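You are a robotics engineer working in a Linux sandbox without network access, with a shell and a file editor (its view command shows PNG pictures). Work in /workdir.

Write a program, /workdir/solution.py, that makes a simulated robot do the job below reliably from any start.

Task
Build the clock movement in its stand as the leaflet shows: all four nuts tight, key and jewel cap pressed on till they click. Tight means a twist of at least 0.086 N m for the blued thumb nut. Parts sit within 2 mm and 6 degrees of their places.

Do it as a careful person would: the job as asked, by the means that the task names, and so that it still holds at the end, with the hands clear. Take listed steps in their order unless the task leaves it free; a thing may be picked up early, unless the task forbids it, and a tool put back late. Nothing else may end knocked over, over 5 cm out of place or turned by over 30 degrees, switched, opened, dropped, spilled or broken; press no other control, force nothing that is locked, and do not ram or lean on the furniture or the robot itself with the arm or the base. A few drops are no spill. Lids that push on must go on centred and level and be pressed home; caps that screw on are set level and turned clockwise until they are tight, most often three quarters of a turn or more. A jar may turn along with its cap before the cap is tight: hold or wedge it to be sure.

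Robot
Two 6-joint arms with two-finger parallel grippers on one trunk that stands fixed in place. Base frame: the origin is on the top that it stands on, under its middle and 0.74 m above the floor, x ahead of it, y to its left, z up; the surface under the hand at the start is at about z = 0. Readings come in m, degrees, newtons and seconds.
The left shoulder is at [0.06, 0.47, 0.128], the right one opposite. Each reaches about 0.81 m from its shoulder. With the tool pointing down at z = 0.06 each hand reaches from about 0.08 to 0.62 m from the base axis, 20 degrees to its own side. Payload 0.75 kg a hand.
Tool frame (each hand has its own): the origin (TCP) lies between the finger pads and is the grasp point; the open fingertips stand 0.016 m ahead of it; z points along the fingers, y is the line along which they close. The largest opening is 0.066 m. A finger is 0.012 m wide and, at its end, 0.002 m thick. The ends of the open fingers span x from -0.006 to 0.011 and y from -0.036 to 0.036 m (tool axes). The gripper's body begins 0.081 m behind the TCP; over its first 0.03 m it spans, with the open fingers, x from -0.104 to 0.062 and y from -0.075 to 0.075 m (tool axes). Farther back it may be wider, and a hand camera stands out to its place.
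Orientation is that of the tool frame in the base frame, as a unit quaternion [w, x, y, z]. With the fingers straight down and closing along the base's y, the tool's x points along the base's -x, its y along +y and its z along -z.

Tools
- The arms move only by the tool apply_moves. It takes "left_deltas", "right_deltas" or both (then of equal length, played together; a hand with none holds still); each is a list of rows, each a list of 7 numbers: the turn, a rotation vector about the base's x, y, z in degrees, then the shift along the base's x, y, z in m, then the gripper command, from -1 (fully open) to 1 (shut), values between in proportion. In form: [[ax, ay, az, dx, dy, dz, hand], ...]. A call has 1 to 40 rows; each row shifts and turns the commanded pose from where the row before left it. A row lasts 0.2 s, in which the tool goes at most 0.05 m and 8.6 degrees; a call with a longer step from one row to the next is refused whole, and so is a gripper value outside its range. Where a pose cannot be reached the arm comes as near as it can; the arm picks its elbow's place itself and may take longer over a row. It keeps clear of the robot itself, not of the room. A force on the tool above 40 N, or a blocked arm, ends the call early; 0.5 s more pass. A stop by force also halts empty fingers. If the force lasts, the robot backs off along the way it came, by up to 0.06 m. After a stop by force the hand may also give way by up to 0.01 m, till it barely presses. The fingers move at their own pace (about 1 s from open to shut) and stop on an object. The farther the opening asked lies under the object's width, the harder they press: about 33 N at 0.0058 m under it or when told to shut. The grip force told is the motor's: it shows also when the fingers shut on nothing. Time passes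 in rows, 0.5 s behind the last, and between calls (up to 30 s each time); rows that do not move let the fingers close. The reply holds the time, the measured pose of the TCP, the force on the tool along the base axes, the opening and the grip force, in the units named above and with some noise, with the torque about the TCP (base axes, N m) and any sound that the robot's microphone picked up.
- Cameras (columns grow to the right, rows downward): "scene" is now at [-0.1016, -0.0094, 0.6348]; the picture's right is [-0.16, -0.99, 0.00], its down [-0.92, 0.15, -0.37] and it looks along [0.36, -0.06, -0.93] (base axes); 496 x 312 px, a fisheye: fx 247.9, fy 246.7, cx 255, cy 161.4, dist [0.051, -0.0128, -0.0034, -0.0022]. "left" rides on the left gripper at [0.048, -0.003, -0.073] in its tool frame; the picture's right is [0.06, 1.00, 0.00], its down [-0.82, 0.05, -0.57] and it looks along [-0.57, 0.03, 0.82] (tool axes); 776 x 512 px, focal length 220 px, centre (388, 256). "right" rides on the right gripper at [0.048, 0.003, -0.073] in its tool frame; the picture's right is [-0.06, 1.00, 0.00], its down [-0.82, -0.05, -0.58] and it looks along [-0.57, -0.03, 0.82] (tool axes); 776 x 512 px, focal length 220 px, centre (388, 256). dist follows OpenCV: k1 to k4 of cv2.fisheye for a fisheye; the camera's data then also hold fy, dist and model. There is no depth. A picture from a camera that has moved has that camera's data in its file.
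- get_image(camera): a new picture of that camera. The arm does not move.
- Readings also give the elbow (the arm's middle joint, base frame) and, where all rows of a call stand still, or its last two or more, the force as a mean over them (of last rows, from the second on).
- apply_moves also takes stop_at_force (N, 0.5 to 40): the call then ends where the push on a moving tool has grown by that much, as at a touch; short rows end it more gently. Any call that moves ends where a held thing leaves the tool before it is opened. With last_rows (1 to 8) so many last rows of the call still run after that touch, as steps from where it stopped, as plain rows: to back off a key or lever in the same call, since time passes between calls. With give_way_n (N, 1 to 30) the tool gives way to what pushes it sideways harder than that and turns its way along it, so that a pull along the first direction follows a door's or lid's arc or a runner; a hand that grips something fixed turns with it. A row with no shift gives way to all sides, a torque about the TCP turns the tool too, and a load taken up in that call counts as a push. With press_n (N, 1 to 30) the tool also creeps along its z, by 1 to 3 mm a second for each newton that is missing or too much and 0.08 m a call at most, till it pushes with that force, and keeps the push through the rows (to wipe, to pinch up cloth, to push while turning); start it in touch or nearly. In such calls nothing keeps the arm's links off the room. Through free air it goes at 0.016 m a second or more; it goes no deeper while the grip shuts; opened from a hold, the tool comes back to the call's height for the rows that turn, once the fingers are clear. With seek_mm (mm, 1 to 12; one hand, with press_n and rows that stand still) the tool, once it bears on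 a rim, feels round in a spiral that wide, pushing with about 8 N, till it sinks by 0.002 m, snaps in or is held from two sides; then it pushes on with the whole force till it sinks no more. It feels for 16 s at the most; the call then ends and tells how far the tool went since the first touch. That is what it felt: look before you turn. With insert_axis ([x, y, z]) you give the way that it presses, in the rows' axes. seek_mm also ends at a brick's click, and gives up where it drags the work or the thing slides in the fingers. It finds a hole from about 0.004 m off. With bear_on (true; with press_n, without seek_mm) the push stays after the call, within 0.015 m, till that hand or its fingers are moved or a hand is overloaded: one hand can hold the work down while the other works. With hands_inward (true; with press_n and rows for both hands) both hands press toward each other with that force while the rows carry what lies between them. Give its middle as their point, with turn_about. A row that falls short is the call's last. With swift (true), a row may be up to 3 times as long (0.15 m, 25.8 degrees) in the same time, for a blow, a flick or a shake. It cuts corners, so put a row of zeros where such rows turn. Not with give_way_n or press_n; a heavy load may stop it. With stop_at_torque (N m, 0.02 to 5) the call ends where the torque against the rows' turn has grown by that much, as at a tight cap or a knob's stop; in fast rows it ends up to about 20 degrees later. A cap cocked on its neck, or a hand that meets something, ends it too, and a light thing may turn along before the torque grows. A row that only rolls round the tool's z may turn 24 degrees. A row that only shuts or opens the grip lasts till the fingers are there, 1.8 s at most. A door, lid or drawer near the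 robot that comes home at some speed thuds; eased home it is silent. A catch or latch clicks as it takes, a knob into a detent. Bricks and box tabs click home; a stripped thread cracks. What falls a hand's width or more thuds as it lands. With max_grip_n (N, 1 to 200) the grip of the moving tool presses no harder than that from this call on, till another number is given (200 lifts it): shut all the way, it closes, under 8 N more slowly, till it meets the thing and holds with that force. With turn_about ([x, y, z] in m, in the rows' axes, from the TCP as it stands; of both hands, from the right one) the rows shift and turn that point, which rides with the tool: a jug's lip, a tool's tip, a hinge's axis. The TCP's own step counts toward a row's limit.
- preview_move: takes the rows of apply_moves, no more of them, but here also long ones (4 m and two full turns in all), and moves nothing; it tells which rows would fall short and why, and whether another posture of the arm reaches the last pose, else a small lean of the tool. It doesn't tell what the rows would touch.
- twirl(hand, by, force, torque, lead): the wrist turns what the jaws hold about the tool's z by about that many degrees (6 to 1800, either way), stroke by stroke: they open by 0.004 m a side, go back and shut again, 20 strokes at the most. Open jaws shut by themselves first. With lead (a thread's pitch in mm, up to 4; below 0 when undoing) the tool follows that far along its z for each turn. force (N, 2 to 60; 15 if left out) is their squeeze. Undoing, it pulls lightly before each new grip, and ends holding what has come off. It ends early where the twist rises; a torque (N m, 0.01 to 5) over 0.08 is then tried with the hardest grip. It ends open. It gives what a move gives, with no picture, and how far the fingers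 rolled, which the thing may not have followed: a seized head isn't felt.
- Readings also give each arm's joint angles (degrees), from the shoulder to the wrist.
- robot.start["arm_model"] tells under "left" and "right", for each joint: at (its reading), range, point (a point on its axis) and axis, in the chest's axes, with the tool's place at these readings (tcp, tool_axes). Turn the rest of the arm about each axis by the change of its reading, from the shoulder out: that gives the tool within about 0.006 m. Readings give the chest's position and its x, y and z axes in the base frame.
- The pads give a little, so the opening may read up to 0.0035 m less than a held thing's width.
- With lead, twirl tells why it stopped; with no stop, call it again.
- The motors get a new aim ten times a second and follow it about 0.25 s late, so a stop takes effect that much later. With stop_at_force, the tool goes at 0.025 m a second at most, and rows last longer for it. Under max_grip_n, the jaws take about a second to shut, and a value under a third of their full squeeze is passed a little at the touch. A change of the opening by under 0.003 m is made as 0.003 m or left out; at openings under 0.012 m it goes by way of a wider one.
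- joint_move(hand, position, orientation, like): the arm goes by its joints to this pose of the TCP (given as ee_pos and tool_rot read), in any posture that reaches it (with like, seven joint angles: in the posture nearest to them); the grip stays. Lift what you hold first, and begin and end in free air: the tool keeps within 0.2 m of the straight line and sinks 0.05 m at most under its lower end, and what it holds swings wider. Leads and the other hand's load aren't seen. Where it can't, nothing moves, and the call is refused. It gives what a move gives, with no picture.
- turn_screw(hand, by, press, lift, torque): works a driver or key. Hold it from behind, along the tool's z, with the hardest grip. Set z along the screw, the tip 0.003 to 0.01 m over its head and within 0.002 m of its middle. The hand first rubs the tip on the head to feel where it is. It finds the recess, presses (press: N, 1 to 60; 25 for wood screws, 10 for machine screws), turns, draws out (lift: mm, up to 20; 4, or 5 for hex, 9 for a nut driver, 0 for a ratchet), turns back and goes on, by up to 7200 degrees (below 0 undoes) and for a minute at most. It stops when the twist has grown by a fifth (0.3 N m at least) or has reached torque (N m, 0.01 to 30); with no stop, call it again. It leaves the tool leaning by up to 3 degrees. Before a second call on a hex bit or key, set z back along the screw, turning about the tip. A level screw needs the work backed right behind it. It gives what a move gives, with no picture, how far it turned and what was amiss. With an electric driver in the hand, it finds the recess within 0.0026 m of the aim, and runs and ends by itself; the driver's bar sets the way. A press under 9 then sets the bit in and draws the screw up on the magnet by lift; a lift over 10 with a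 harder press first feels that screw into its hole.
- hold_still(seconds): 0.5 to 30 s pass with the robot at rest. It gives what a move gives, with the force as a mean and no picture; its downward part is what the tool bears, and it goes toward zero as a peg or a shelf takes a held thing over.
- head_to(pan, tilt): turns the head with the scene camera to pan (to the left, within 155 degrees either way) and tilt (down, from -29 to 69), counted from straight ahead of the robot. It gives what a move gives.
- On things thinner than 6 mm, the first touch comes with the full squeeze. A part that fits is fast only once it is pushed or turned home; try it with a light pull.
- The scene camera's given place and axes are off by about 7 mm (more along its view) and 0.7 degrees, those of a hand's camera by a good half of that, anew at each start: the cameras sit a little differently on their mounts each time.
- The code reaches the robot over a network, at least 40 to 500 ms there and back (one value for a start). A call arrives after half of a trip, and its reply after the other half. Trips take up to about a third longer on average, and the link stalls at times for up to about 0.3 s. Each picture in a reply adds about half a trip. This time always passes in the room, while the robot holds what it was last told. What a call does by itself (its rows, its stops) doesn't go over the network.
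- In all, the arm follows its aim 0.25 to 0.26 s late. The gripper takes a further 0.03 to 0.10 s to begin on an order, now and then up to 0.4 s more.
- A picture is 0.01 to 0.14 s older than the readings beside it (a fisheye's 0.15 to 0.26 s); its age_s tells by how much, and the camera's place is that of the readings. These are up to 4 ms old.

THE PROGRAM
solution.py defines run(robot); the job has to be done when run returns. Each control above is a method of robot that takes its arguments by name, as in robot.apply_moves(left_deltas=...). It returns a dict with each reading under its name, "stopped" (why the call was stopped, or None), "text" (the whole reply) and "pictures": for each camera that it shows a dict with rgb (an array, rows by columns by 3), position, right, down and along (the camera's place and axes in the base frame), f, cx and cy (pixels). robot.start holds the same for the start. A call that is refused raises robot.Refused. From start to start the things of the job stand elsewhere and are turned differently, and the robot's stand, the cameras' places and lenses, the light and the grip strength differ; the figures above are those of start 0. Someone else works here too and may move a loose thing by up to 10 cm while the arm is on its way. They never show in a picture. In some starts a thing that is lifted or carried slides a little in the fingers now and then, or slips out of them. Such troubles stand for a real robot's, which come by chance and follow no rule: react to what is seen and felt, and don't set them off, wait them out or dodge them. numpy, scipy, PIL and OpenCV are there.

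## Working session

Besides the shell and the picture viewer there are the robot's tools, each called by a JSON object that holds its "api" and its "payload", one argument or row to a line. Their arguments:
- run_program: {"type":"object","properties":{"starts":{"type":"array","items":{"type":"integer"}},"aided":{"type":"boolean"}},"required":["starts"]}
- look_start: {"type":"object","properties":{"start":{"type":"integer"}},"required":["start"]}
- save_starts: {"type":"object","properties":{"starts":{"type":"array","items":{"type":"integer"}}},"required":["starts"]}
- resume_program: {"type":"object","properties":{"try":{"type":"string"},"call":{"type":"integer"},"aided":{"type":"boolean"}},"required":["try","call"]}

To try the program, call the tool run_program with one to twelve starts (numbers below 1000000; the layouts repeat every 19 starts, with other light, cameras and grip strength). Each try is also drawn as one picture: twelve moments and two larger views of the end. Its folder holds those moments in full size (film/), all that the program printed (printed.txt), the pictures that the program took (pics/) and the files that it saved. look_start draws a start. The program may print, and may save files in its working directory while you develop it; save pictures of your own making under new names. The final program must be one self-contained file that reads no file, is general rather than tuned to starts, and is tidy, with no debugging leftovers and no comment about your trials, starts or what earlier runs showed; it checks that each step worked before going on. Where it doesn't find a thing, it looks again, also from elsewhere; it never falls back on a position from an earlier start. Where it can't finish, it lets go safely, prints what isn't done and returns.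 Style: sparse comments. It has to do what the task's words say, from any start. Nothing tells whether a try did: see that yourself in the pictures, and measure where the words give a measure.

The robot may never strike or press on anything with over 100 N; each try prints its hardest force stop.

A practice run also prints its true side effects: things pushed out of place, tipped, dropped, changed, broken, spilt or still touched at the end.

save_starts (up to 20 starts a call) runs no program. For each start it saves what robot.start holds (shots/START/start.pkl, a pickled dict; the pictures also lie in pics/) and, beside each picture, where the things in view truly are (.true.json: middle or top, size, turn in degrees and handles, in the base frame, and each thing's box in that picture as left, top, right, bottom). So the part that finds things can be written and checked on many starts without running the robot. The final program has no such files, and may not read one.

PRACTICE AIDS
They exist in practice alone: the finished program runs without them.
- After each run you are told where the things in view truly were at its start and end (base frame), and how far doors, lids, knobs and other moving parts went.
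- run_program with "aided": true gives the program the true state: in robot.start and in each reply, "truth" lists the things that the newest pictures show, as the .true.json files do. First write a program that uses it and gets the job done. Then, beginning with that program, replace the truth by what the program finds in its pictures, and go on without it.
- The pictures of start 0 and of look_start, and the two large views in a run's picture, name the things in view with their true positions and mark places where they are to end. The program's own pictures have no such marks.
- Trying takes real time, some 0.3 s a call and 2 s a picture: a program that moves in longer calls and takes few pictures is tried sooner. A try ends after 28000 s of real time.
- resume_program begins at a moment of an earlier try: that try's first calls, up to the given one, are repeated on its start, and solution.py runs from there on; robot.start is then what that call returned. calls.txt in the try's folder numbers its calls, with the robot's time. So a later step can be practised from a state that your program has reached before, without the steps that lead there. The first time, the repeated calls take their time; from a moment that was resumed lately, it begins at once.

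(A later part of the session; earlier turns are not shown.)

{"api": "run_program", "payload": {
  "starts": [128,129,131,132,135,137],
  "aided": true
}}

```text
start 128: the program ran to its end; ended at 3223 s after 2302 calls; force stops 0; side effects: none; picture: runs/042_start128/film.png
truly, at the start (base frame, m): spring barrel middle [0.17, 0.205, 0.01], turned 66.0 degrees; large clock wheel middle [0.519, 0.239, 0.019], turned -125.0 degrees; medium clock wheel middle [0.375, 0.364, 0.019], turned 73.0 degrees; small clock wheel middle [0.363, 0.143, 0.027], turned 47.0 degrees; escape wheel middle [0.395, 0.25, 0.027], turned 129.0 degrees; pallet anchor middle [0.261, 0.344, 0.005], turned -62.0 degrees; brass pillar middle [0.196, 0.126, 0.019], turned 86.0 degrees; brass pillar middle [0.231, -0.328, 0.019], turned -130.0 degrees; brass pillar middle [0.294, -0.408, 0.019], turned -85.0 degrees; brass pillar middle [0.445, -0.243, 0.019], turned -71.0 degrees; straight bridge middle [0.421, 0.006, 0.02], turned -86.0 degrees; cross bridge middle [0.427, -0.09, 0.021], turned -86.0 degrees; ratchet wheel middle [0.43, 0.076, 0.004], turned 109.0 degrees; balance wheel middle [0.475, 0.302, 0.005], turned 75.0 degrees; blued thumb nut middle [0.376, -0.254, 0.006], turned -82.0 degrees; blued thumb nut middle [0.194, -0.26, 0.006], turned -80.0 degrees
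truly, at the end (base frame, m): spring barrel middle [0.29, 0.05, 0.034], turned 52.0 degrees; large clock wheel middle [0.29, 0.022, 0.043], turned -172.0 degrees; medium clock wheel middle [0.29, -0.003, 0.043], turned 28.0 degrees; small clock wheel middle [0.29, -0.025, 0.043], turned 33.0 degrees; escape wheel middle [0.29, -0.044, 0.043], turned 72.0 degrees; pallet anchor middle [0.29, -0.058, 0.043], turned -90.0 degrees; brass pillar middle [0.323, -0.014, 0.043], turned -94.0 degrees; brass pillar middle [0.257, -0.014, 0.043], turned -64.0 degrees; straight bridge middle [0.29, 0.049, 0.064], turned -90.0 degrees; cross bridge middle [0.29, -0.021, 0.064], turned -90.0 degrees; ratchet wheel middle [0.29, 0.05, 0.071], turned 109.0 degrees; balance wheel middle [0.29, -0.063, 0.071], turned -1.0 degrees; blued thumb nut middle [0.257, -0.014, 0.072], turned -97.0 degrees; blued thumb nut middle [0.323, -0.014, 0.072], turned -112.0 degrees; blued thumb nut middle [0.257, 0.05, 0.072], turned 178.0 degrees; blued thumb nut middle [0.323, 0.05, 0.072], turned -178.0 degrees
Trying again: the winding key is not in the fingers.
Trying again: the winding key is not in the fingers.
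Trying again: the winding key is not in the fingers.
Trying again: the winding key is not in the fingers.
The movement is built.
real 2238 s 262 pics

start 129: the program ran to its end; ended at 3202 s after 2057 calls; force stops 0; side effects: none; picture: runs/042_start129/film.png
truly, at the start (base frame, m): spring barrel middle [0.493, 0.233, 0.01], turned -147.0 degrees; large clock wheel middle [0.071, 0.2, 0.019], turned 176.0 degrees; medium clock wheel middle [0.243, 0.282, 0.027], turned -140.0 degrees; small clock wheel middle [0.242, 0.168, 0.027], turned -62.0 degrees; escape wheel middle [0.174, -0.014, 0.019], turned -88.0 degrees; brass pillar middle [0.471, -0.245, 0.019], turned 151.0 degrees; brass pillar middle [0.389, -0.271, 0.019], turned 115.0 degrees; brass pillar middle [0.421, -0.146, 0.019], turned -22.0 degrees; brass pillar middle [0.355, -0.359, 0.019], turned -76.0 degrees; straight bridge middle [0.44, 0.038, 0.02], turned -93.0 degrees; cross bridge middle [0.435, -0.059, 0.021], turned -93.0 degrees; ratchet wheel middle [0.357, -0.065, 0.004], turned -2.0 degrees; balance wheel middle [0.177, 0.198, 0.005], turned -120.0 degrees; blued thumb nut middle [0.28, -0.379, 0.006], turned 150.0 degrees; blued thumb nut middle [0.184, -0.076, 0.006], turned -85.0 degrees; winding key middle [0.368, 0.353, 0.005], turned -135.0 degrees
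truly, at the end (base frame, m): spring barrel middle [0.29, 0.051, 0.034], turned 141.0 degrees; large clock wheel middle [0.29, 0.022, 0.043], turned -169.0 degrees; medium clock wheel middle [0.29, -0.002, 0.043], turned -158.0 degrees; small clock wheel middle [0.29, -0.024, 0.043], turned -63.0 degrees; escape wheel middle [0.29, -0.043, 0.043], turned -72.0 degrees; pallet anchor middle [0.29, -0.058, 0.043], turned -89.0 degrees; brass pillar middle [0.257, -0.013, 0.043], turned 142.0 degrees; brass pillar middle [0.323, -0.013, 0.043], turned -31.0 degrees; straight bridge middle [0.29, 0.05, 0.064], turned -90.0 degrees; cross bridge middle [0.29, -0.02, 0.064], turned -90.0 degrees; ratchet wheel middle [0.29, 0.05, 0.071], turned -77.0 degrees; balance wheel middle [0.29, -0.062, 0.071], turned -60.0 degrees; blued thumb nut middle [0.257, -0.013, 0.072], turned 126.0 degrees; blued thumb nut middle [0.257, 0.05, 0.072], turned -98.0 degrees; blued thumb nut middle [0.323, 0.05, 0.072], turned -140.0 degrees; winding key middle [0.29, 0.05, 0.091], turned -91.0 degrees
The movement is built.
real 2183 s 207 pics

start 131: the program ran to its end; ended at 2827 s after 2046 calls; force stops 0; side effects: none; picture: runs/042_start131/film.png
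truly, at the start (base frame, m): spring barrel middle [0.503, 0.327, 0.01], turned 106.0 degrees; large clock wheel middle [0.192, -0.004, 0.019], turned -96.0 degrees; medium clock wheel middle [0.409, 0.25, 0.027], turned 22.0 degrees; small clock wheel middle [0.489, 0.224, 0.019], turned 102.0 degrees; escape wheel middle [0.079, 0.051, 0.019], turned -147.0 degrees; pallet anchor middle [0.243, 0.215, 0.027], turned -131.0 degrees; brass pillar middle [0.411, -0.164, 0.019], turned -177.0 degrees; brass pillar middle [0.366, -0.212, 0.019], turned 119.0 degrees; brass pillar middle [0.318, -0.124, 0.019], turned -120.0 degrees; brass pillar middle [0.196, -0.245, 0.027], turned -139.0 degrees; straight bridge middle [0.452, 0.035, 0.02], turned -94.0 degrees; cross bridge middle [0.444, -0.061, 0.021], turned -94.0 degrees; ratchet wheel middle [0.287, 0.362, 0.004], turned -117.0 degrees; balance wheel middle [0.471, 0.11, 0.005], turned -11.0 degrees; blued thumb nut middle [0.309, -0.174, 0.006], turned 127.0 degrees; blued thumb nut middle [0.314, -0.403, 0.006], turned -97.0 degrees
truly, at the end (base frame, m): spring barrel middle [0.29, 0.05, 0.034], turned 75.0 degrees; large clock wheel middle [0.29, 0.022, 0.043], turned -97.0 degrees; medium clock wheel middle [0.29, -0.003, 0.043], turned -5.0 degrees; small clock wheel middle [0.29, -0.025, 0.043], turned 91.0 degrees; escape wheel middle [0.29, -0.044, 0.043], turned 138.0 degrees; pallet anchor middle [0.29, -0.058, 0.043], turned -91.0 degrees; brass pillar middle [0.323, -0.014, 0.043], turned 129.0 degrees; brass pillar middle [0.257, -0.014, 0.043], turned -158.0 degrees; straight bridge middle [0.29, 0.05, 0.064], turned -90.0 degrees; cross bridge middle [0.29, -0.021, 0.064], turned -90.0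 degrees; ratchet wheel middle [0.29, 0.05, 0.071], turned -70.0 degrees; balance wheel middle [0.29, -0.063, 0.071], turned -28.0 degrees; blued thumb nut middle [0.257, -0.014, 0.072], turned 99.0 degrees; blued thumb nut middle [0.323, -0.014, 0.072], turned -110.0 degrees; blued thumb nut middle [0.323, 0.05, 0.072], turned -128.0 degrees; blued thumb nut middle [0.257, 0.05, 0.072], turned -67.0 degrees
Trying again: the ratchet wheel is not where it was.
The movement is built.
real 1934 s 213 pics

start 132: the program ran to its end; ended at 3567 s after 2084 calls; force stops 0; side effects: none; picture: runs/042_start132/film.png
truly, at the start (base frame, m): spring barrel middle [0.423, 0.336, 0.014], turned -169.0 degrees; large clock wheel middle [0.118, -0.011, 0.019], turned 165.0 degrees; medium clock wheel middle [0.307, 0.287, 0.027], turned -28.0 degrees; small clock wheel middle [0.375, 0.223, 0.027], turned 51.0 degrees; escape wheel middle [0.322, 0.216, 0.027], turned 27.0 degrees; pallet anchor middle [0.476, 0.126, 0.019], turned -92.0 degrees; brass pillar middle [0.391, -0.199, 0.019], turned -41.0 degrees; brass pillar middle [0.489, -0.21, 0.019], turned 38.0 degrees; brass pillar middle [0.378, -0.259, 0.019], turned -61.0 degrees; straight bridge middle [0.461, 0.046, 0.02], turned -101.0 degrees; cross bridge middle [0.442, -0.049, 0.021], turned -101.0 degrees; ratchet wheel middle [0.143, 0.118, 0.004], turned -119.0 degrees; balance wheel middle [0.166, 0.336, 0.005], turned -60.0 degrees; blued thumb nut middle [0.362, -0.338, 0.006], turned 106.0 degrees; blued thumb nut middle [0.377, -0.161, 0.006], turned -48.0 degrees; blued thumb nut middle [0.32, -0.154, 0.014], turned -51.0 degrees
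truly, at the end (base frame, m): spring barrel middle [0.29, 0.05, 0.034], turned 106.0 degrees; large clock wheel middle [0.29, 0.022, 0.043], turned -2.0 degrees; medium clock wheel middle [0.29, -0.002, 0.043], turned -58.0 degrees; small clock wheel middle [0.29, -0.024, 0.043], turned 40.0 degrees; escape wheel middle [0.29, -0.043, 0.043], turned -17.0 degrees; pallet anchor middle [0.29, -0.058, 0.043], turned -87.0 degrees; brass pillar middle [0.323, -0.013, 0.043], turned -26.0 degrees; brass pillar middle [0.322, 0.05, 0.043], turned -62.0 degrees; brass pillar middle [0.257, -0.014, 0.043], turned 153.0 degrees; straight bridge middle [0.29, 0.05, 0.064], turned -90.0 degrees; cross bridge middle [0.29, -0.02, 0.064], turned -90.0 degrees; ratchet wheel middle [0.29, 0.05, 0.071], turned -65.0 degrees; balance wheel middle [0.29, -0.062, 0.071], turned 60.0 degrees; blued thumb nut middle [0.257, -0.013, 0.072], turned 88.0 degrees; blued thumb nut middle [0.257, 0.05, 0.072], turned -40.0 degrees; blued thumb nut middle [0.323, 0.05, 0.072], turned 24.0 degrees
Trying again: the large wheel is not where it was.
The movement is built.
real 2333 s 225 pics

start 135: the program ran to its end; ended at 3456 s after 1937 calls; force stops 0; side effects: none; picture: runs/042_start135/film.png
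truly, at the start (base frame, m): spring barrel middle [0.174, 0.022, 0.01], turned 125.0 degrees; large clock wheel middle [0.443, 0.325, 0.019], turned -13.0 degrees; medium clock wheel middle [0.133, 0.112, 0.019], turned 26.0 degrees; small clock wheel middle [0.111, 0.326, 0.019], turned 47.0 degrees; escape wheel middle [0.29, 0.201, 0.027], turned 177.0 degrees; pallet anchor middle [0.215, 0.263, 0.027], turned -10.0 degrees; brass pillar middle [0.259, -0.141, 0.027], turned 41.0 degrees; brass pillar middle [0.49, -0.265, 0.019], turned -10.0 degrees; brass pillar middle [0.411, -0.282, 0.019], turned 38.0 degrees; brass pillar middle [0.205, -0.233, 0.019], turned 106.0 degrees; straight bridge middle [0.438, 0.036, 0.02], turned -97.0 degrees; cross bridge middle [0.426, -0.06, 0.021], turned -97.0 degrees; ratchet wheel middle [0.474, 0.223, 0.004], turned -98.0 degrees; balance wheel middle [0.414, 0.11, 0.006], turned 30.0 degrees; blued thumb nut middle [0.376, -0.164, 0.006], turned 123.0 degrees; blued thumb nut middle [0.129, -0.226, 0.006], turned -113.0 degrees
truly, at the end (base frame, m): spring barrel middle [0.29, 0.05, 0.034], turned 171.0 degrees; large clock wheel middle [0.29, 0.022, 0.043], turned -71.0 degrees; medium clock wheel middle [0.29, -0.003, 0.043], turned 47.0 degrees; small clock wheel middle [0.29, -0.025, 0.043], turned 179.0 degrees; escape wheel middle [0.29, -0.044, 0.043], turned 163.0 degrees; pallet anchor middle [0.29, -0.058, 0.043], turned -91.0 degrees; brass pillar middle [0.257, -0.014, 0.043], turned 36.0 degrees; brass pillar middle [0.323, 0.05, 0.043], turned 52.0 degrees; brass pillar middle [0.323, -0.014, 0.043], turned 106.0 degrees; straight bridge middle [0.29, 0.049, 0.064], turned -90.0 degrees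; cross bridge middle [0.29, -0.021, 0.064], turned -91.0 degrees; ratchet wheel middle [0.29, 0.05, 0.071], turned 6.0 degrees; balance wheel middle [0.29, -0.063, 0.071], turned 8.0 degrees; blued thumb nut middle [0.323, 0.05, 0.072], turned 109.0 degrees; blued thumb nut middle [0.323, -0.014, 0.072], turned 177.0 degrees; blued thumb nut middle [0.257, -0.014, 0.072], turned -101.0 degrees
Trying again: the thumb nut is not where it was.
The movement is built.
real 2347 s 228 pics

start 137: the program ran to its end; ended at 2931 s after 2221 calls; force stops 0; side effects: none; picture: runs/042_start137/film.png
truly, at the start (base frame, m): spring barrel middle [0.221, 0.199, 0.015], turned 135.0 degrees; large clock wheel middle [0.472, 0.069, 0.019], turned -140.0 degrees; medium clock wheel middle [0.481, 0.258, 0.019], turned -55.0 degrees; small clock wheel middle [0.156, 0.034, 0.019], turned -101.0 degrees; escape wheel middle [0.342, 0.149, 0.027], turned 26.0 degrees; brass pillar middle [0.43, -0.296, 0.019], turned 35.0 degrees; brass pillar middle [0.472, -0.37, 0.019], turned 29.0 degrees; straight bridge middle [0.439, -0.084, 0.02], turned -82.0 degrees; cross bridge middle [0.453, -0.179, 0.021], turned -82.0 degrees; ratchet wheel middle [0.136, -0.027, 0.004], turned -8.0 degrees; balance wheel middle [0.391, 0.089, 0.013], turned 91.0 degrees; blued thumb nut middle [0.361, -0.186, 0.006], turned 173.0 degrees; winding key middle [0.469, 0.161, 0.005], turned -104.0 degrees; jewel cap middle [0.206, 0.011, 0.004], turned 89.0 degrees; wheel board middle [0.325, 0.122, 0.009], turned -90.0 degrees; pillar plate middle [0.29, -0.1, 0.053], turned -90.0 degrees
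truly, at the end (base frame, m): spring barrel middle [0.29, -0.05, 0.034], turned -107.0 degrees; large clock wheel middle [0.29, -0.078, 0.043], turned 174.0 degrees; medium clock wheel middle [0.29, -0.102, 0.043], turned 171.0 degrees; small clock wheel middle [0.29, -0.124, 0.043], turned -115.0 degrees; escape wheel middle [0.29, -0.143, 0.043], turned 68.0 degrees; pallet anchor middle [0.29, -0.158, 0.043], turned -91.0 degrees; brass pillar middle [0.257, -0.113, 0.043], turned 52.0 degrees; brass pillar middle [0.323, -0.113, 0.043], turned 28.0 degrees; cross bridge middle [0.29, -0.12, 0.064], turned -90.0 degrees; ratchet wheel middle [0.29, -0.05, 0.071], turned 7.0 degrees; balance wheel middle [0.29, -0.162, 0.071], turned 40.0 degrees; blued thumb nut middle [0.257, -0.05, 0.072], turned -43.0 degrees; blued thumb nut middle [0.257, -0.113, 0.072], turned 115.0 degrees; blued thumb nut middle [0.323, -0.113, 0.072], turned 27.0 degrees; winding key middle [0.29, -0.05, 0.091], turned -90.0 degrees; jewel cap middle [0.29, -0.162, 0.081], turned 73.0 degrees
Trying again: the medium wheel is not where it was.
The movement is built.
real 2106 s 217 pics
```

```bash
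cd /workdir; for r in 128 129 131 132 135 137; do echo == $r; python dev/story.py 042_start$r 'key' 60 | cut -c1-200; grep -E 'adjust' runs/042_start$r/notes.txt | cut -c1-110; done; awk '/winding key at/{p=1} p' runs/042_start128/notes.txt | grep -v -E 'peck|lower' | cut -c1-150 | head -50
```

```text
== 128
195p key [154 359 6] t90 l 270/55 c8.9 D s.81 s.79 z-1.8/11.8 !is not in fingers. id1<|>
203p key [154 359 6] t90 l 270/55 c11.9 D s.81 s.79 z-1.4/12.3 !is not in fingers. id0<[160 362 6] t90 .49|[160 362 6] t90 .39>
213p key [160 362 6] t90 l 270/55 c14.9 D s.82 s.79 z-1.4/13.0 SLIP !is not in fingers. id0<[159 362 6] t90 .48|[159 362 6] t90 .39>
224p key [159 362 6] t90 l 270/55 c17.9 D s.82 s.79 z-1.8/12.4 !is not in fingers. id0<[162 363 6] t90 .47|[162 363 6] t90 .4> DRAG id0<[144 339 7] t90 .48|[143 339 6] t90 .41>
242p key [143 339 6] t90 l 270/70 c15.5 >[164 16 5] 90 s.76 s.69 z1.1/1.7 id1<|>
252p key [156 4 6] t91 r 90/-62 c7.9 D s.67 s.6 z-0.5/-0.7 ##The movement is built.
[659s 100p 498m]    adjust 0.7 133.3 10 [-0.3 -0.2 -0.1 -0.9  0.2 17.2]
== 129
194p key [370 355 6] t90 l 90/-62 c8.4 D s.63 s.59 z0.6/2.1 z1.5/-1.6 ##The movement is built.
[599s 95p 425m]    adjust -0.1 -163.7 0 [ 0.1 -0.2  0.1  0.4 -0.3 18.6]
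[2142s 204p 1818m]    adjust 1.3 44.9 10 [-0.5 -0.2 -0.3 -0.1 -0.4  5. ]
== 131
200p key [345 300 15] t91 l 90/-62 c9.3 D s.59 s.52 z0.2/0.1 z-0.2/-0.2 ##The movement is built.
[542s 95p 446m]    adjust 1.5 -82.5 10 [ 0.1  0.2  0.1  0.1  0.4 16.6]
[1904s 210p 1799m]    adjust 1.0 41.8 10 [ 0.  -0.  -0.   0.   0.2  5.3]
== 132
203p key [477 182 6] t90 l 90/-80 c9.8 >[167 -18 5] 90 s.68 s.65 z0.1/-0.9 id0<[159 -1 7] t106 .59|[158 -1 6] t107 .64>
215p key [158 -1 6] t107 l 90/-62 c10.9 D s.68 s.66 z1.4/-3.3 ##The movement is built.
[667s 108p 501m]    adjust 1.9 -22.0 10 [-0.2  0.2  0.3 -0.1  1.2 16.7]
== 135
203p key [474 124 8] t107 l 90/-80 c10.2 >[162 -95 5] 90 s.69 s.64 z1.4/-1.0 id0<[152 -78 6] t106 .57|[152 -78 6] t107 .58>
215p key [152 -78 6] t107 l 270/-62 c9.0 D s.65 s.6 z-0.3/-0.8 z0.2/-3.8 ##The movement is built.
[678s 103p 444m]    adjust 0.2 163.9 10 [-0.2 -0.1  0.3  0.7 -0.2 17.5]
[2310s 225p 1680m]    adjust 0.4 44.3 10 [-0.1  0.1  0.1  0.7 -0.   5.1]
== 137
204p key [478 161 5] t90 l 90/-62 c7.4 D s.62 s.6 z1.4/1.7 z-0.3/-0.9 ##The movement is built.
[649s 109p 514m]    adjust 2.9 -74.3 0 [-0.2  0.   0.   0.1 -0.  14.6]
[2073s 214p 1969m]    adjust 0.4 65.4 10 [-0.1  0.1 -0.3 -0.  -0.1  5.8]
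[1895s 195p 1762m] winding key at [154. 359.   6.] tilt 90 left 270 55 cost 8.9 direct
[1899s 196p 1765m]    sight 0.81 [ 0.8 -0.4  0.1 -0.2 -0.   0.1]
[1900s 197p 1767m]    sight 0.79 [ 0.9  0.3  0.1  0.  -0.1  0.3]
[1904s 197p 1775m]    reach [-0.1  0.   0.3 -0.8  1.  -1.8] 11.8
[1906s 197p 1777m] PRINT Trying again: the winding key is not in the fingers.
[1922s 203p 1792m] identify 18 1 [] -> []
[1923s 203p 1792m] winding key at [154. 359.   6.] tilt 90 left 270 55 cost 11.9 direct
[1925s 204p 1794m]    sight 0.81 [ 0.4 -0.5  0.2 -0.3 -0.2 -0.5]
[1927s 205p 1796m]    sight 0.79 [ 1.2 -0.1 -0.   0.   0.1  0.4]
[1929s 205p 1801m]    reach [ 0.1  0.2  0.1 -0.5  0.7 -1.4] 12.3
[1930s 205p 1803m] PRINT Trying again: the winding key is not in the fingers.
[1962s 213p 1822m] identify 16 0 [('winding key', array([160., 362.,   6.]), 90, np.float64(0.49))] -> [('winding key', array([160., 362.,   6.]), 90,
[1963s 213p 1822m] winding key at [160. 362.   6.] tilt 90 left 270 55 cost 14.9 direct
[1968s 214p 1824m]    sight 0.82 [ 0.4 -0.4  0.2 -0.1 -0.5  0.3]
[1969s 215p 1826m]    sight 0.79 [ 0.8  0.2 -0.   0.1 -0.1  0.2]
[1972s 215p 1831m]    reach [ 0.1 -0.   0.1  0.4  0.7 -1.4] 13.0
[1973s 215p 1834m]    STOPPED left stopped in row 3 (left hand): the held thing left the tool; the commanded pose is now the  [157. 365.  37.] [ 1.6 -
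[1974s 216p 1835m] PRINT Trying again: the winding key is not in the fingers.
[2012s 224p 1854m] identify 19 0 [('winding key', array([159., 362.,   6.]), 90, np.float64(0.48))] -> [('winding key', array([159., 362.,   6.]), 90,
[2013s 224p 1854m] winding key at [159. 362.   6.] tilt 90 left 270 55 cost 17.9 direct
[2019s 225p 1856m]    sight 0.82 [ 0.9 -0.3  0.1 -0.1 -0.4 -0.2]
[2021s 226p 1858m]    sight 0.79 [ 0.9  0.1 -0.  -0.   0.   0.2]
[2024s 226p 1866m]    reach [ 0.2 -0.1  0.1 -0.2  1.  -1.8] 12.4
[2026s 226p 1868m] PRINT Trying again: the winding key is not in the fingers.
[2065s 234p 1887m] identify 17 0 [('winding key', array([162., 363.,   6.]), 90, np.float64(0.47))] -> [('winding key', array([162., 363.,   6.]), 90,
[2066s 234p 1887m] drag winding key [162. 363.  11.] 90 -> [ 92.57 279.9    0.  ] left [-0.1  0.2 -1. ]
[2118s 242p 1921m] identify 19 0 [('winding key', array([144., 339.,   7.]), 90, np.float64(0.48))] -> [('winding key', array([143., 339.,   6.]), 90,
[2119s 242p 1921m] winding key at [143. 339.   6.] tilt 90 left 270 70 cost 15.5 ('RELAY', array([164.,  16.,   5.]), 90)
[2125s 243p 1923m]    sight 0.76 [ 0.2 -0.3  0.5 -0.1 -0.8 -1.5]
[2127s 244p 1925m]    sight 0.69 [-0.3 -0.1 -0.1  0.   0.1 -0.1]
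[2132s 244p 1939m]    reach [-0.5 -0.3 -0.2  0.9 -1.5  1.1] 1.7
[2135s 245p 1942m]    follow 0.085 0.62 [ 0.4  1.1 -0.1] [-1.9 -0.1 -2. ] [0.14 0.28 0.34 0.35 0.58 0.55 0.62 0.62]
[2140s 246p 1944m]    follow 0 0.55 [-0.   0.2 -0. ] [-0.  0. -0.] [0.55 0.54 0.55 0.46 0.48 0.53 0.54 0.57]
[2167s 252p 1970m] identify 8 1 [] -> []
[2168s 252p 1970m] winding key at [156.   4.   6.] tilt 91 right 90 -62 cost 7.9 direct
[2172s 253p 1972m]    sight 0.67 [-0.7  0.1 -0.2  0.3  0.  -1.6]
[2174s 254p 1974m]    sight 0.6 [-0.6  0.3  0.1 -0.2 -0.4  0.7]
[2176s 254p 1979m]    reach [-0.1 -0.1 -0.   0.1 -0.7 -0.5] -0.7
[2179s 255p 1982m]    follow 0 0.58 [-0.2 -0.4 -0.2] [0.4 0.  0.5] [0.58 0.58 0.58 0.41 0.43 0.58 0.6  0.6 ]
[2185s 256p 1984m]    follow 0.065 0.64 [ 3.6 -2.3 -1.7] [0.1 0.2 0.2] [0.43 0.58 0.58 0.57 0.59 0.59 0.64 0.64]
[2188s 257p 1986m]    follow 0 0.65 [-0.  -0.4 -0.1] [-0.2 -0.   0.1] [0.65 0.65 0.65 0.65 0.63 0.65 0.66 0.65]
[2191s 258p 1990m]    follow 0 0.65 [0.2 0.3 0. ] [ 0.1 -0.   0.1] [0.65 0.66 0.65 0.66 0.64 0.65 0.65 0.65]
[2218s 260p 2015m]    inspect 0.56 0.35 [-0.3  0.2  1.   0.1  0.2  0.3] [0.56 0.55 0.5  0.35 0.33 0.32]
[2231s 261p 2031m]    press [-0.2 -0.  -0.   0.2 -0.3  0.4] 9.9 [ 3.3 -4.6 13.4] True None
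[2236s 262p 2035m]    inspect 0.52 0.51 [ 0.4 -0.3  0.1 -0.   0.2 -0. ] [0.52 0.51 0.31 0.29 0.23 0.21]
[2236s 262p 2035m] PRINT The movement is built.
```

```bash
cd /workdir; cat dev/slips.py; ls runs | wc -l; python dev/slips.py 02 03 04 2>/dev/null | grep -v 'reach ->' | cut -c1-140 | awk '{print}' | tail -45
```

```text
import sys,re,glob
for f in sorted(sum((glob.glob(f'/workdir/runs/{p}_start*/notes.txt') for p in sys.argv[1:]),[])):
    L=[re.sub(r'np.float64|array','',l.strip()) for l in open(f)]
    for i,l in enumerate(L):
        m=re.search(r'the (.*) is not in the fingers',l)
        if not m or 'CHAOS' in L[i-1]: continue
        k=m.group(1);prev=[x for x in L[:i] if k+' at [' in x]
        if not prev or 'inspect' in L[i-2]: continue
        nxt=[x for x in L[i+1:] if k+' at [' in x or 'SKIP' in x or 'Stopped' in x]
        sq=lambda s:re.sub(r' +',' ',s).replace('. ',' ').replace('.]',']')
        at=re.search(r'now the *(\[.*?\])',L[i-1]);p=lambda s:int(re.search(r' (\d+)p',s).group(1))
        print(f.split('/')[-2],k,sq(prev[-1].split(' at ')[1].split(' cost')[0]),'|',sq(at.group(1)) if at else L[i-1].split(']')[1].split()[0],'->',nxt and sq(nxt[0].split(' at ')[-1].split(' cost')[0])[:42],nxt and p(nxt[0])-p(l),'p')
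106
```

```bash
cd /workdir; cat src/a_geom.py; sed -n 1,94p src/b_vision.py; sed -n 1,60p src/c_arm.py; cat src/e_calib.py; sed -n 95,190p src/h_bench.py
```

```text
import contextlib
import copy
import functools
import itertools

import cv2
import numpy as np
from scipy.optimize import linear_sum_assignment
from scipy.spatial import ConvexHull, cKDTree
from scipy.spatial.transform import Rotation

UP = np.array([0.0, 0.0, 1.0])
DOWN = np.diag([-1.0, 1.0, -1.0])


def unit(v):
    v = np.asarray(v, float)
    return v / np.maximum(np.linalg.norm(v, axis=-1, keepdims=True), 1e-12)


def norm(v):
    return float(np.linalg.norm(v))


def wrap(angle, period=360.0):
    return (angle + period / 2) % period - period / 2


def turn(degrees):
    return cv2.Rodrigues(np.radians(np.asarray(degrees, float)))[0]


def turn_of(matrix):
    return Rotation.from_matrix(matrix[:3, :3]).as_rotvec(degrees=True)


def rot_x(a):
    c, s = np.cos(np.radians(a)), np.sin(np.radians(a))
    return np.array([[1, 0, 0], [0, c, -s], [0, s, c]])


def rot_y(a):
    c, s = np.cos(np.radians(a)), np.sin(np.radians(a))
    return np.array([[c, 0, s], [0, 1, 0], [-s, 0, c]])


def rot_z(a):
    c, s = np.cos(np.radians(a)), np.sin(np.radians(a))
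    return np.array([[c, -s, 0], [s, c, 0], [0, 0, 1]])


def pose(rotation=None, position=(0, 0, 0)):
    t = np.eye(4)
    if rotation is not None:
        t[:3, :3] = rotation
    t[:3, 3] = position
    return t


def inverse(t):
    return pose(t[:3, :3].T, -t[:3, :3].T @ t[:3, 3])


def apply(t, points):
    return np.asarray(points, float) @ t[:3, :3].T + t[:3, 3]


def nudged(t, step):
    """Turns a pose about its own origin by step[:3] (degrees) and shifts it by step[3:]."""
    return pose(turn(step[:3]) @ t[:3, :3], t[:3, 3] + step[3:])


def shifted(t, offset):
    return pose(t[:3, :3], t[:3, 3] + offset)


def gap(a, b):
    """The step that nudges pose b onto pose a."""
    return np.r_[turn_of(a[:3, :3] @ b[:3, :3].T), a[:3, 3] - b[:3, 3]]


def heading(v):
    return float(np.degrees(np.arctan2(v[1], v[0])))


def angle_between(a, b):
    return float(np.degrees(np.arccos(np.clip(unit(a) @ unit(b), -1, 1))))


def swing(a, b):
    """The smallest rotation that takes direction a to direction b."""
    return turn(unit(np.cross(a, b)) * angle_between(a, b))


def both_halves(axes):
    """Applies a rotation to both halves of a step."""
    return np.kron(np.eye(2), axes[:3, :3])


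def lever(arm):
    """Carries a step over to a point that lies arm away."""
    carry = np.eye(6)
    carry[3:, :3] = np.radians(np.cross(np.eye(3), arm)).T
    return carry
COLOUR_MIX = np.float32([[0.35, 0.45, 0.2], [0.8, -0.8, 0], [0.35, 0.35, -0.7]])


class Shape:
    """Edge samples and occluding solids of a rigid thing, in mm."""

    def __init__(self, spacing=1.2):
        self.spacing = spacing
        self.rows = np.zeros((0, 16))
        self.solids = np.zeros((0, 7))

    def _add(self, points, tangent, outward, side=0, radius=0, sign=0, weight=1, face=(0, 0, 0)):
        n = len(points)
        columns = [points, np.broadcast_to(tangent, (n, 3)), np.broadcast_to(outward, (n, 3))]
        columns += [np.broadcast_to(v, (n,))[:, None] for v in (side, radius, sign, weight)]
        self.rows = np.vstack([self.rows, np.hstack(columns + [np.broadcast_to(face, (n, 3))])])
        return self

    def ring(self, radius, z, at=(0, 0), arc=(0, 360), upright=False, **kind):
        n = max(3, int(np.radians(arc[1] - arc[0]) * max(radius, 2.5) / self.spacing + 0.37))
        a = np.radians(arc[0] + (arc[1] - arc[0]) * (np.arange(n) + 0.5) / n)
        out = np.c_[np.cos(a), np.sin(a), 0 * a]
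        points, tangent = out * radius + [at[0], at[1], z], np.cross(UP, out)
        order = [0, 2, 1] if upright else [0, 1, 2]
        return self._add(points[:, order], tangent[:, order], out[:, order], **kind)

    def underside(self, mouth, *rings, at=(0, 0)):
        """The bore's mouth and the rings (radius, z) that show only from below."""
        for radius, z in rings:
            self.ring(radius, z, at, face=-UP)
        return self.ring(mouth, 0, at, weight=2, face=-UP)

    @property
    def total(self):
        return self.rows[self.rows[:, 15] >= 0, 12].sum()

    def line(self, a, b, outward, **kind):
        a, b = np.array(a, float), np.array(b, float)
        n = max(1, int(norm(b - a) / self.spacing + 0.37))
        points = a + (b - a) * ((np.arange(n) + 0.5) / n)[:, None]
        return self._add(points, unit(b - a), np.array(outward, float), **kind)

    def wall(self, radius, z0, z1, at=(0, 0), **kind):
        for side in (-1, 1):
            self.line((*at, z0), (*at, z1), UP, side=side, radius=radius, **kind)
        return self

    def solid(self, radius, z0, z1, at=(0, 0), bore=-1, upright=False):
        self.solids = np.vstack([self.solids, [*at, radius, bore, z0, z1, upright]])
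        return self

    def joined(self, other, offset, weight=0.0):
        both = Shape(self.spacing)
        rows, solids = other.rows.copy(), other.solids.copy()
        rows[:, :3] += offset
        rows[:, 12] *= weight
        for s in solids:
            x, y, z = np.array(offset)[[0, 2, 1]] if s[6] else offset
            s[[0, 1, 4, 5]] += x, y, z, z
        both.rows = np.vstack([self.rows, rows]) if weight else self.rows
        both.solids = np.vstack([self.solids, solids])
        return both

    def cloud(self):
        """Points all over the solids' surfaces, about a millimetre apart."""
        parts = []
        for x, y, radius, _, z0, z1, upright in self.solids:
            n = int(2 * np.pi * radius) + 1
            rim = np.c_[np.cos(np.arange(n) * 2 * np.pi / n), np.sin(np.arange(n) * 2 * np.pi / n), np.zeros(n)] * radius
            layers = [lattice(radius, 1.0) + UP * z for z in (z0, z1)] + [rim + UP * z for z in np.linspace(z0, z1, int(z1 - z0) + 2)]
            parts.append((np.vstack(layers) + [x, y, 0])[:, [0, 2, 1] if upright else [0, 1, 2]])
        return np.vstack(parts)

    def hides(self, points, eye, margin=-0.08):
        hidden = np.zeros(len(points), bool)
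        for upright, order in ((0, [0, 1, 2]), (1, [0, 2, 1])):
            s = self.solids[self.solids[:, 6] == upright]
            if not len(s):
                continue
            p = points[:, order]
            d = eye[order] - p
            dz = np.where(np.abs(d[:, 2:]) < 1e-6, 1e-6, d[:, 2:])
            t0, t1 = (s[:, 4] - margin - p[:, 2:]) / dz, (s[:, 5] + margin - p[:, 2:]) / dz
            lo, hi = np.clip(np.minimum(t0, t1), 0, 1), np.clip(np.maximum(t0, t1), 0, 1)
            x, y = p[:, :1] - s[:, 0], p[:, 1:2] - s[:, 1]
            dx, dy = d[:, :1], d[:, 1:2]
            t = np.clip(-(x * dx + y * dy) / (dx * dx + dy * dy + 1e-9), lo, hi)
            near, first, last = (np.hypot(x + k * dx, y + k * dy) for k in (t, lo, hi))
            hidden |= ((hi > lo) & (near < s[:, 2] + margin) & (np.maximum(first, last) > s[:, 3] - margin)).any(1)
        return hidden

    def seen_from(self, eye):
        """Sample points and their outward directions, with silhouettes placed for this eye."""
        points, outward = self.rows[:, :3].copy(), self.rows[:, 6:9].copy()
JOINT_LOW = np.array([-170, -100, 8, -170, 8, -170])
JOINT_HIGH = np.array([170, 66, 172, 170, 122, 170])
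LENS = {side: pose(Rotation.from_matrix([[-0.06 * side, -0.8163, -0.5745], [0.9982, -0.049 * side, -0.0344 * side],
                                         [0, -0.5755, 0.8178]]).as_matrix(), (47.8, 2.87 * side, -73.1))
        for side in (1, -1)}


def shoulder(side):
    return np.array([60.0, -470.0 * side, 128.0])


def chain(side, q):
    """The tool's pose for six joint angles, with each joint's axis and a point on it."""
    top = shoulder(side)
    base = rot_z(side * q[0])
    upper = base @ rot_y(q[1])
    elbow = top + upper @ [60, 0, 300]
    fore = upper @ rot_y(q[2] - 90)
    wrist = elbow + fore[:, 0] * 300
    rolled = fore @ rot_x(side * q[3])
    hand = rolled @ rot_y(q[4]) @ rot_x(side * q[5])
    axes = np.array([side * UP, base[:, 1], base[:, 1], side * fore[:, 0], rolled[:, 1], side * hand[:, 0]])
    tool = pose(np.c_[-hand[:, 2], hand[:, 1], hand[:, 0]], wrist + 200 * hand[:, 0])
    return tool, axes, np.array([top, top, elbow, wrist, wrist, wrist])


def forward(side, q):
    return chain(side, q)[0]


def joints_for(side, tool, longest=598.0):
    """Joint angles that reach a tool pose with the elbow up, or None."""
    x, y, z = tool[:3, 3] - 200 * tool[:3, 2] - shoulder(side)
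    out, upper = np.hypot(x, y), np.hypot(60, 300)
    span = np.hypot(out, z)
    if not 190 < span < longest:
        return None
    rise = np.arctan2(z, out) + np.arccos((upper ** 2 + span ** 2 - 300 ** 2) / (2 * upper * span))
    dip = np.degrees(np.arctan2(upper * np.sin(rise) - z, out - upper * np.cos(rise)))
    swivel, lean = heading((x, y)), np.degrees(np.arctan2(300, 60) - rise)
    hand = (rot_z(swivel) @ rot_y(dip)).T @ np.c_[tool[:3, 2], tool[:3, 1], -tool[:3, 0]]
    q = np.array([side * swivel, lean, dip + 90 - lean, side * heading((-hand[2, 0], hand[1, 0])),
                  np.degrees(np.arccos(np.clip(hand[0, 0], -1, 1))), side * heading((hand[0, 2], hand[0, 1]))])
    return q if np.all((q > JOINT_LOW) & (q < JOINT_HIGH)) else None


def hand_axes(yaw, pitch=0.0, roll=0.0):
    """Tool axes with the fingers leaning by pitch toward the heading yaw and the camera behind them."""
    return rot_z(yaw) @ rot_y(-pitch) @ rot_x(roll) @ DOWN


class Arm:
    """One arm, moved and read in calibrated coordinates (mm, degrees)."""

    def __init__(self, robot, name, on_reply):
        self.robot, self.name, self.on_reply = robot, name, on_reply
        self.side = 1 if name == "right" else -1
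        self.errors = np.zeros(12)
        self.grip, self.bias, self.looks = -1.0, np.zeros(3), 0
        self.take(robot.start)
FIT_DOUBT = 4.0


def overhead(picture, z, cell):
    """The fisheye's picture laid flat on the level z; rows run along x, columns along y."""
    x, y = np.meshgrid(np.arange(0, 700, cell), np.arange(-500, 500, cell), indexing="ij")
    axes = np.c_[picture["right"], picture["down"], picture["along"]]
    seen = (np.dstack([x, y, np.full(x.shape, z)]) - np.array(picture["position"]) * 1000) @ axes
    off = np.maximum(np.hypot(seen[..., 0], seen[..., 1]), 1e-6)
    angle = np.arctan2(off, seen[..., 2])
    bent = angle * (1 + sum(k * angle ** (2 * i + 2) for i, k in enumerate(picture["dist"]))) / off
    u = seen[..., 0] * bent * picture["f"] + picture["cx"] - 0.5
    v = seen[..., 1] * bent * picture["fy"] + picture["cy"] - 0.5
    return cv2.remap(picture["rgb"], u.astype(np.float32), v.astype(np.float32), cv2.INTER_LINEAR)


def plate_guesses(picture, cell=3):
    """Places of plate-sized yellow rectangles, best first."""
    flat = overhead(picture, PLATE_TOP, cell).astype(np.float32)
    yellow = np.clip((flat[..., :2].min(2) - flat[..., 2]) / (flat.max(2) + 40), 0, 0.45)
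    x, y = np.meshgrid(*[np.arange(-36, 37) * cell] * 2, indexing="ij")
    yaws, scores = np.arange(0, 180, 3), []
    for c, s in zip(np.cos(np.radians(yaws)), np.sin(np.radians(yaws))):
        out = np.maximum(np.abs(c * x + s * y) - 78, np.abs(c * y - s * x) - 42)
        inner = np.clip(0.5 - out / cell, 0, 1)
        border = np.clip(0.5 - (out - 14) / cell, 0, 1) - inner
        scores.append(cv2.filter2D(yellow, -1, inner / inner.sum() - border / border.sum()))
    scores, guesses = np.array(scores), []
    for _ in range(3):
        k, i, j = np.unravel_index(scores.argmax(), scores.shape)
        guesses.append(pose(rot_z(yaws[k]), (i * cell, j * cell - 500, PLATE_TOP)))
        scores[:, max(i - 25, 0):i + 25, max(j - 25, 0):j + 25] = -1
    return guesses


class Calibration:
    """Joint offsets and camera mounts of both arms, with the plate's pose, from what the hand cameras see."""

    def __init__(self, arms):
        self.arms, self.plate, self.pending = arms, np.eye(4), []
        deviations = np.r_[[2.5] * 6, [0.5] * 3, 3, 3, 6]
        self.cover = np.diag(np.r_[deviations, deviations, 0.15, 0.15, 8, 40, 40, 0.4] ** 2)
        self.held = (np.zeros(24), self.plate, self.cover)

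    def restart(self, plate):
        self.plate, self.pending = plate, []
        self.held = (self.held[0], plate, self.held[2])
        self.solve()

    def columns(self, arm):
        return slice(12 * self.arms.index(arm), 12 * self.arms.index(arm) + 12)

    def slopes(self, arm, q, eye, point):
        """How a pose at the point, measured from this eye, changes with the arm's errors."""
        _, axes, pivots = chain(arm.side, q + arm.errors[:6])
        axes, pivots = np.vstack([axes, eye[:3, :3].T]), np.vstack([pivots, [eye[:3, 3]] * 3])
        slopes, mine = np.zeros((6, 30)), np.zeros((6, 12))
        mine[:, :9] = np.c_[axes, np.radians(np.cross(axes, point - pivots))].T
        mine[3:, 9:] = eye[:3, :3]
        slopes[:, self.columns(arm)] = mine
        return slopes

    def plate_terms(self, arm, q, eye):
        slopes = self.slopes(arm, q, eye, self.plate[:3, 3])
        slopes[:, 24:] = -np.eye(6)
        carry = lever(self.plate[:3, 3] - eye[:3, 3])
        return slopes, carry @ np.diag([0.05] * 3 + [0.2] * 3) ** 2 @ carry.T

    def expected(self, view):
        """The information that is had of the plate's pose in this view before it is looked at."""
        slopes, noise = self.plate_terms(view.arm, view.q, view.pose)
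        return np.linalg.inv(slopes @ self.cover @ slopes.T + noise)

    def add_plate(self, view, found, prior):
        back = both_halves(view.pose).T
        cover = back @ np.linalg.inv(found.info - prior + np.eye(6) * 1e-3) @ back.T * FIT_DOUBT
        arm, q, read, seen = view.arm, view.q, view.read, inverse(view.pose) @ found.pose

        def terms():
            eye = arm.correction(q) @ read @ arm.mount_error
            slopes, noise = self.plate_terms(arm, q, eye)
            return gap(eye @ seen, self.plate), slopes, noise + both_halves(eye) @ cover @ both_halves(eye).T
        self.pending.append(terms)

    def add_fingers(self, view):
        arm, shape = view.arm, finger_shape(view.width)
        bare = view.altered(arm.lens, np.zeros_like(view.blocked))
        found = fit(shape, [bare], np.eye(4), spread(2, 8), reaches=(24, 16, 10, 6, 4, 2.5, 1.5, 1.5))
        if found.score < 0.6:
            return False
        seen, cover = inverse(bare.pose) @ found.pose, np.linalg.inv(found.info) * FIT_DOUBT

        def terms():
            slopes = self.slopes(arm, arm.q, arm.lens, np.zeros(3))
            slopes[:, self.columns(arm)][:, :6] = 0
            return gap(arm.lens @ seen, np.eye(4)), slopes, cover + np.diag([0.2] * 3 + [0.2] * 3) ** 2
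        self.pending.append(terms)
        return True

    def solve(self, rounds=4):
        errors, plate, cover = self.held
        prior = np.linalg.inv(cover)
        for k in range(rounds):
            drift = np.r_[np.concatenate([arm.errors for arm in self.arms]) - errors, gap(self.plate, plate)]
            info, pull = prior.copy(), prior @ drift
            for terms in self.pending:
                miss, slopes, noise = terms()
                weight = np.linalg.inv(noise)
                weight /= 1 + (k > 0) * miss @ weight @ miss / 20
                info += slopes.T @ weight @ slopes
                pull += slopes.T @ weight @ miss
            self.cover = np.linalg.inv(info)
            step = -self.cover @ pull
            self.plate = nudged(self.plate, step[24:])
            for arm in self.arms:
                arm.errors = arm.errors + step[self.columns(arm)]

    def commit(self, slide=0.0):
        """Keeps what is known as the new prior; the plate may since have slid by about this much."""
        self.cover = self.cover + np.diag(np.r_[np.zeros(26), slide / 2, slide, slide, 0] ** 2)
        self.held, self.pending = (np.concatenate([arm.errors for arm in self.arms]), self.plate, self.cover), []

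    def gain(self, arm, tool):
        """How much a picture of the plate from this pose would tell."""
        eye = tool @ arm.lens
        slopes, noise = self.plate_terms(arm, joints_for(arm.side, tool), eye)
        far = (norm(eye[:3, 3] - self.plate[:3, 3]) / 150) ** 2
        noise = noise + np.diag(np.r_[0.12, 0.12, 0.06, 0.15, 0.15, 0.3] * far) ** 2
        return np.linalg.slogdet(np.eye(6) + np.linalg.solve(noise, slopes @ self.cover @ slopes.T))[1]
                where = nudged(self.plate, likely + [0, 0, 4 * yaw, 0, 0, 12 * rise])
                scores = scan(PLATE_RIM, [view], where, offsets)
                rough.append((scores.max(), shifted(where, offsets[scores.argmax()])))
            rough.sort(key=lambda pair: -pair[0])
            for _, where in rough[:1 if doubt < 8 else 30]:
                starts += [where, fit(PLATE_RIM, [view], where, prior, self.plate, (10, 7, 5, 3, 2)).pose]
        found = max((fit(self.built, [view], where, prior, self.plate) for where in starts), key=lambda f: f.score)
        return found, prior, found.score > (0.38 if doubt < 8 else 0.5) and found.seen > 0.1

    def learn_from(self, view):
        """Improves the calibration and returns the plate's pose as this view has it, or None."""
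        found, prior, trusted = self.see_plate(view)
        if not trusted:
            return None
        seen = inverse(view.pose) @ found.pose
        self.calibration.add_plate(view, found, prior)
        self.calibration.solve()
        return view.arm.place(view).pose @ seen

    def plate_looks(self, arm):
        middle = self.plate[:3, 3] + UP * 10
        ahead = heading(middle - shoulder(arm.side))
        for yaw, pitch, roll, distance, row in itertools.product((-70, -35, 0, 35, 70), (-15, 5, 25, 40), (-20, 0, 20),
                                                                 (150, 190, 240), (100, 150)):
            tool = aimed(arm, middle, hand_axes(ahead + yaw, pitch, roll), distance, row)
            q = joints_for(arm.side, tool, 585)
            if q is not None and q[4] > 25 and abs(q[3]) < 70 and tool[2, 3] > 125 and (tool @ arm.lens)[2, 3] > 135:
                yield tool

    def find_plate(self, arm, guesses=()):
        self.park(self.other(arm))
        for pan, tilt in ((0, 66), (20, 55), (-20, 55)):
            self.park(arm)
            self.take(self.robot.head_to(pan=pan, tilt=tilt))
            for guess in [*guesses, *plate_guesses(self.robot.get_image(camera="scene")["pictures"]["scene"])]:
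                middle = guess[:3, 3]
                if not self.travel(arm, aimed(arm, middle, hand_axes(heading(middle - shoulder(arm.side)) - 40 * arm.side, 20), 210, 125)):
                    continue
                view, scores = self.look(arm), []
                ways = [guess @ pose(rot_z(half)) for half in (0, 180)]
                for way in ways:
                    self.calibration.restart(way)
                    scores.append(self.see_plate(view)[0].score)
                self.calibration.restart(ways[np.argmax(scores)])
                if self.learn_from(view) is not None:
                    return
        raise Unfinished("the plate was not found")

    def calibrate(self):
        """Learns the arms' errors and the plate's pose; returns the views it took."""
        views = []
        for arm in self.arms:
            self.park(arm)
            for _ in range(2):
                self.calibration.add_fingers(self.look(arm))
                self.calibration.solve()
        self.calibration.commit()
        self.find_plate(self.arms[0])
        for arm in self.arms:
            self.park(self.other(arm))
            looks, good = list(self.plate_looks(arm)), 0
            looks.sort(key=lambda tool: abs(tool[2, 3] - 170) + 200 * abs(tool[2, 2] + 0.92))
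            for attempt in range(min(20, len(looks))):
                gains = [self.calibration.gain(arm, tool) for tool in (looks if good else looks[:1])]
                if self.travel(arm, looks.pop(int(np.argmax(gains))), 140):
                    view = self.look(arm)
                    views.append(view)
                    good += self.learn_from(view) is not None
                    if good < 4:
                        self.calibration.add_fingers(view)
                if good == 9:
                    break
            if good < 4:
                raise Unfinished(f"the {arm.name} arm could not be calibrated")
            arm.mat = mat_colour([view for view in views if view.arm is arm])
        self.calibration.solve()
        self.calibration.commit()
        return [view.arm.place(view) for view in views]


class Unfinished(Exception):
    pass


class Mishap(Exception):
    pass


class Surprise(Mishap):
    """A part lies otherwise than it was thought to; its pose has been put right."""
```

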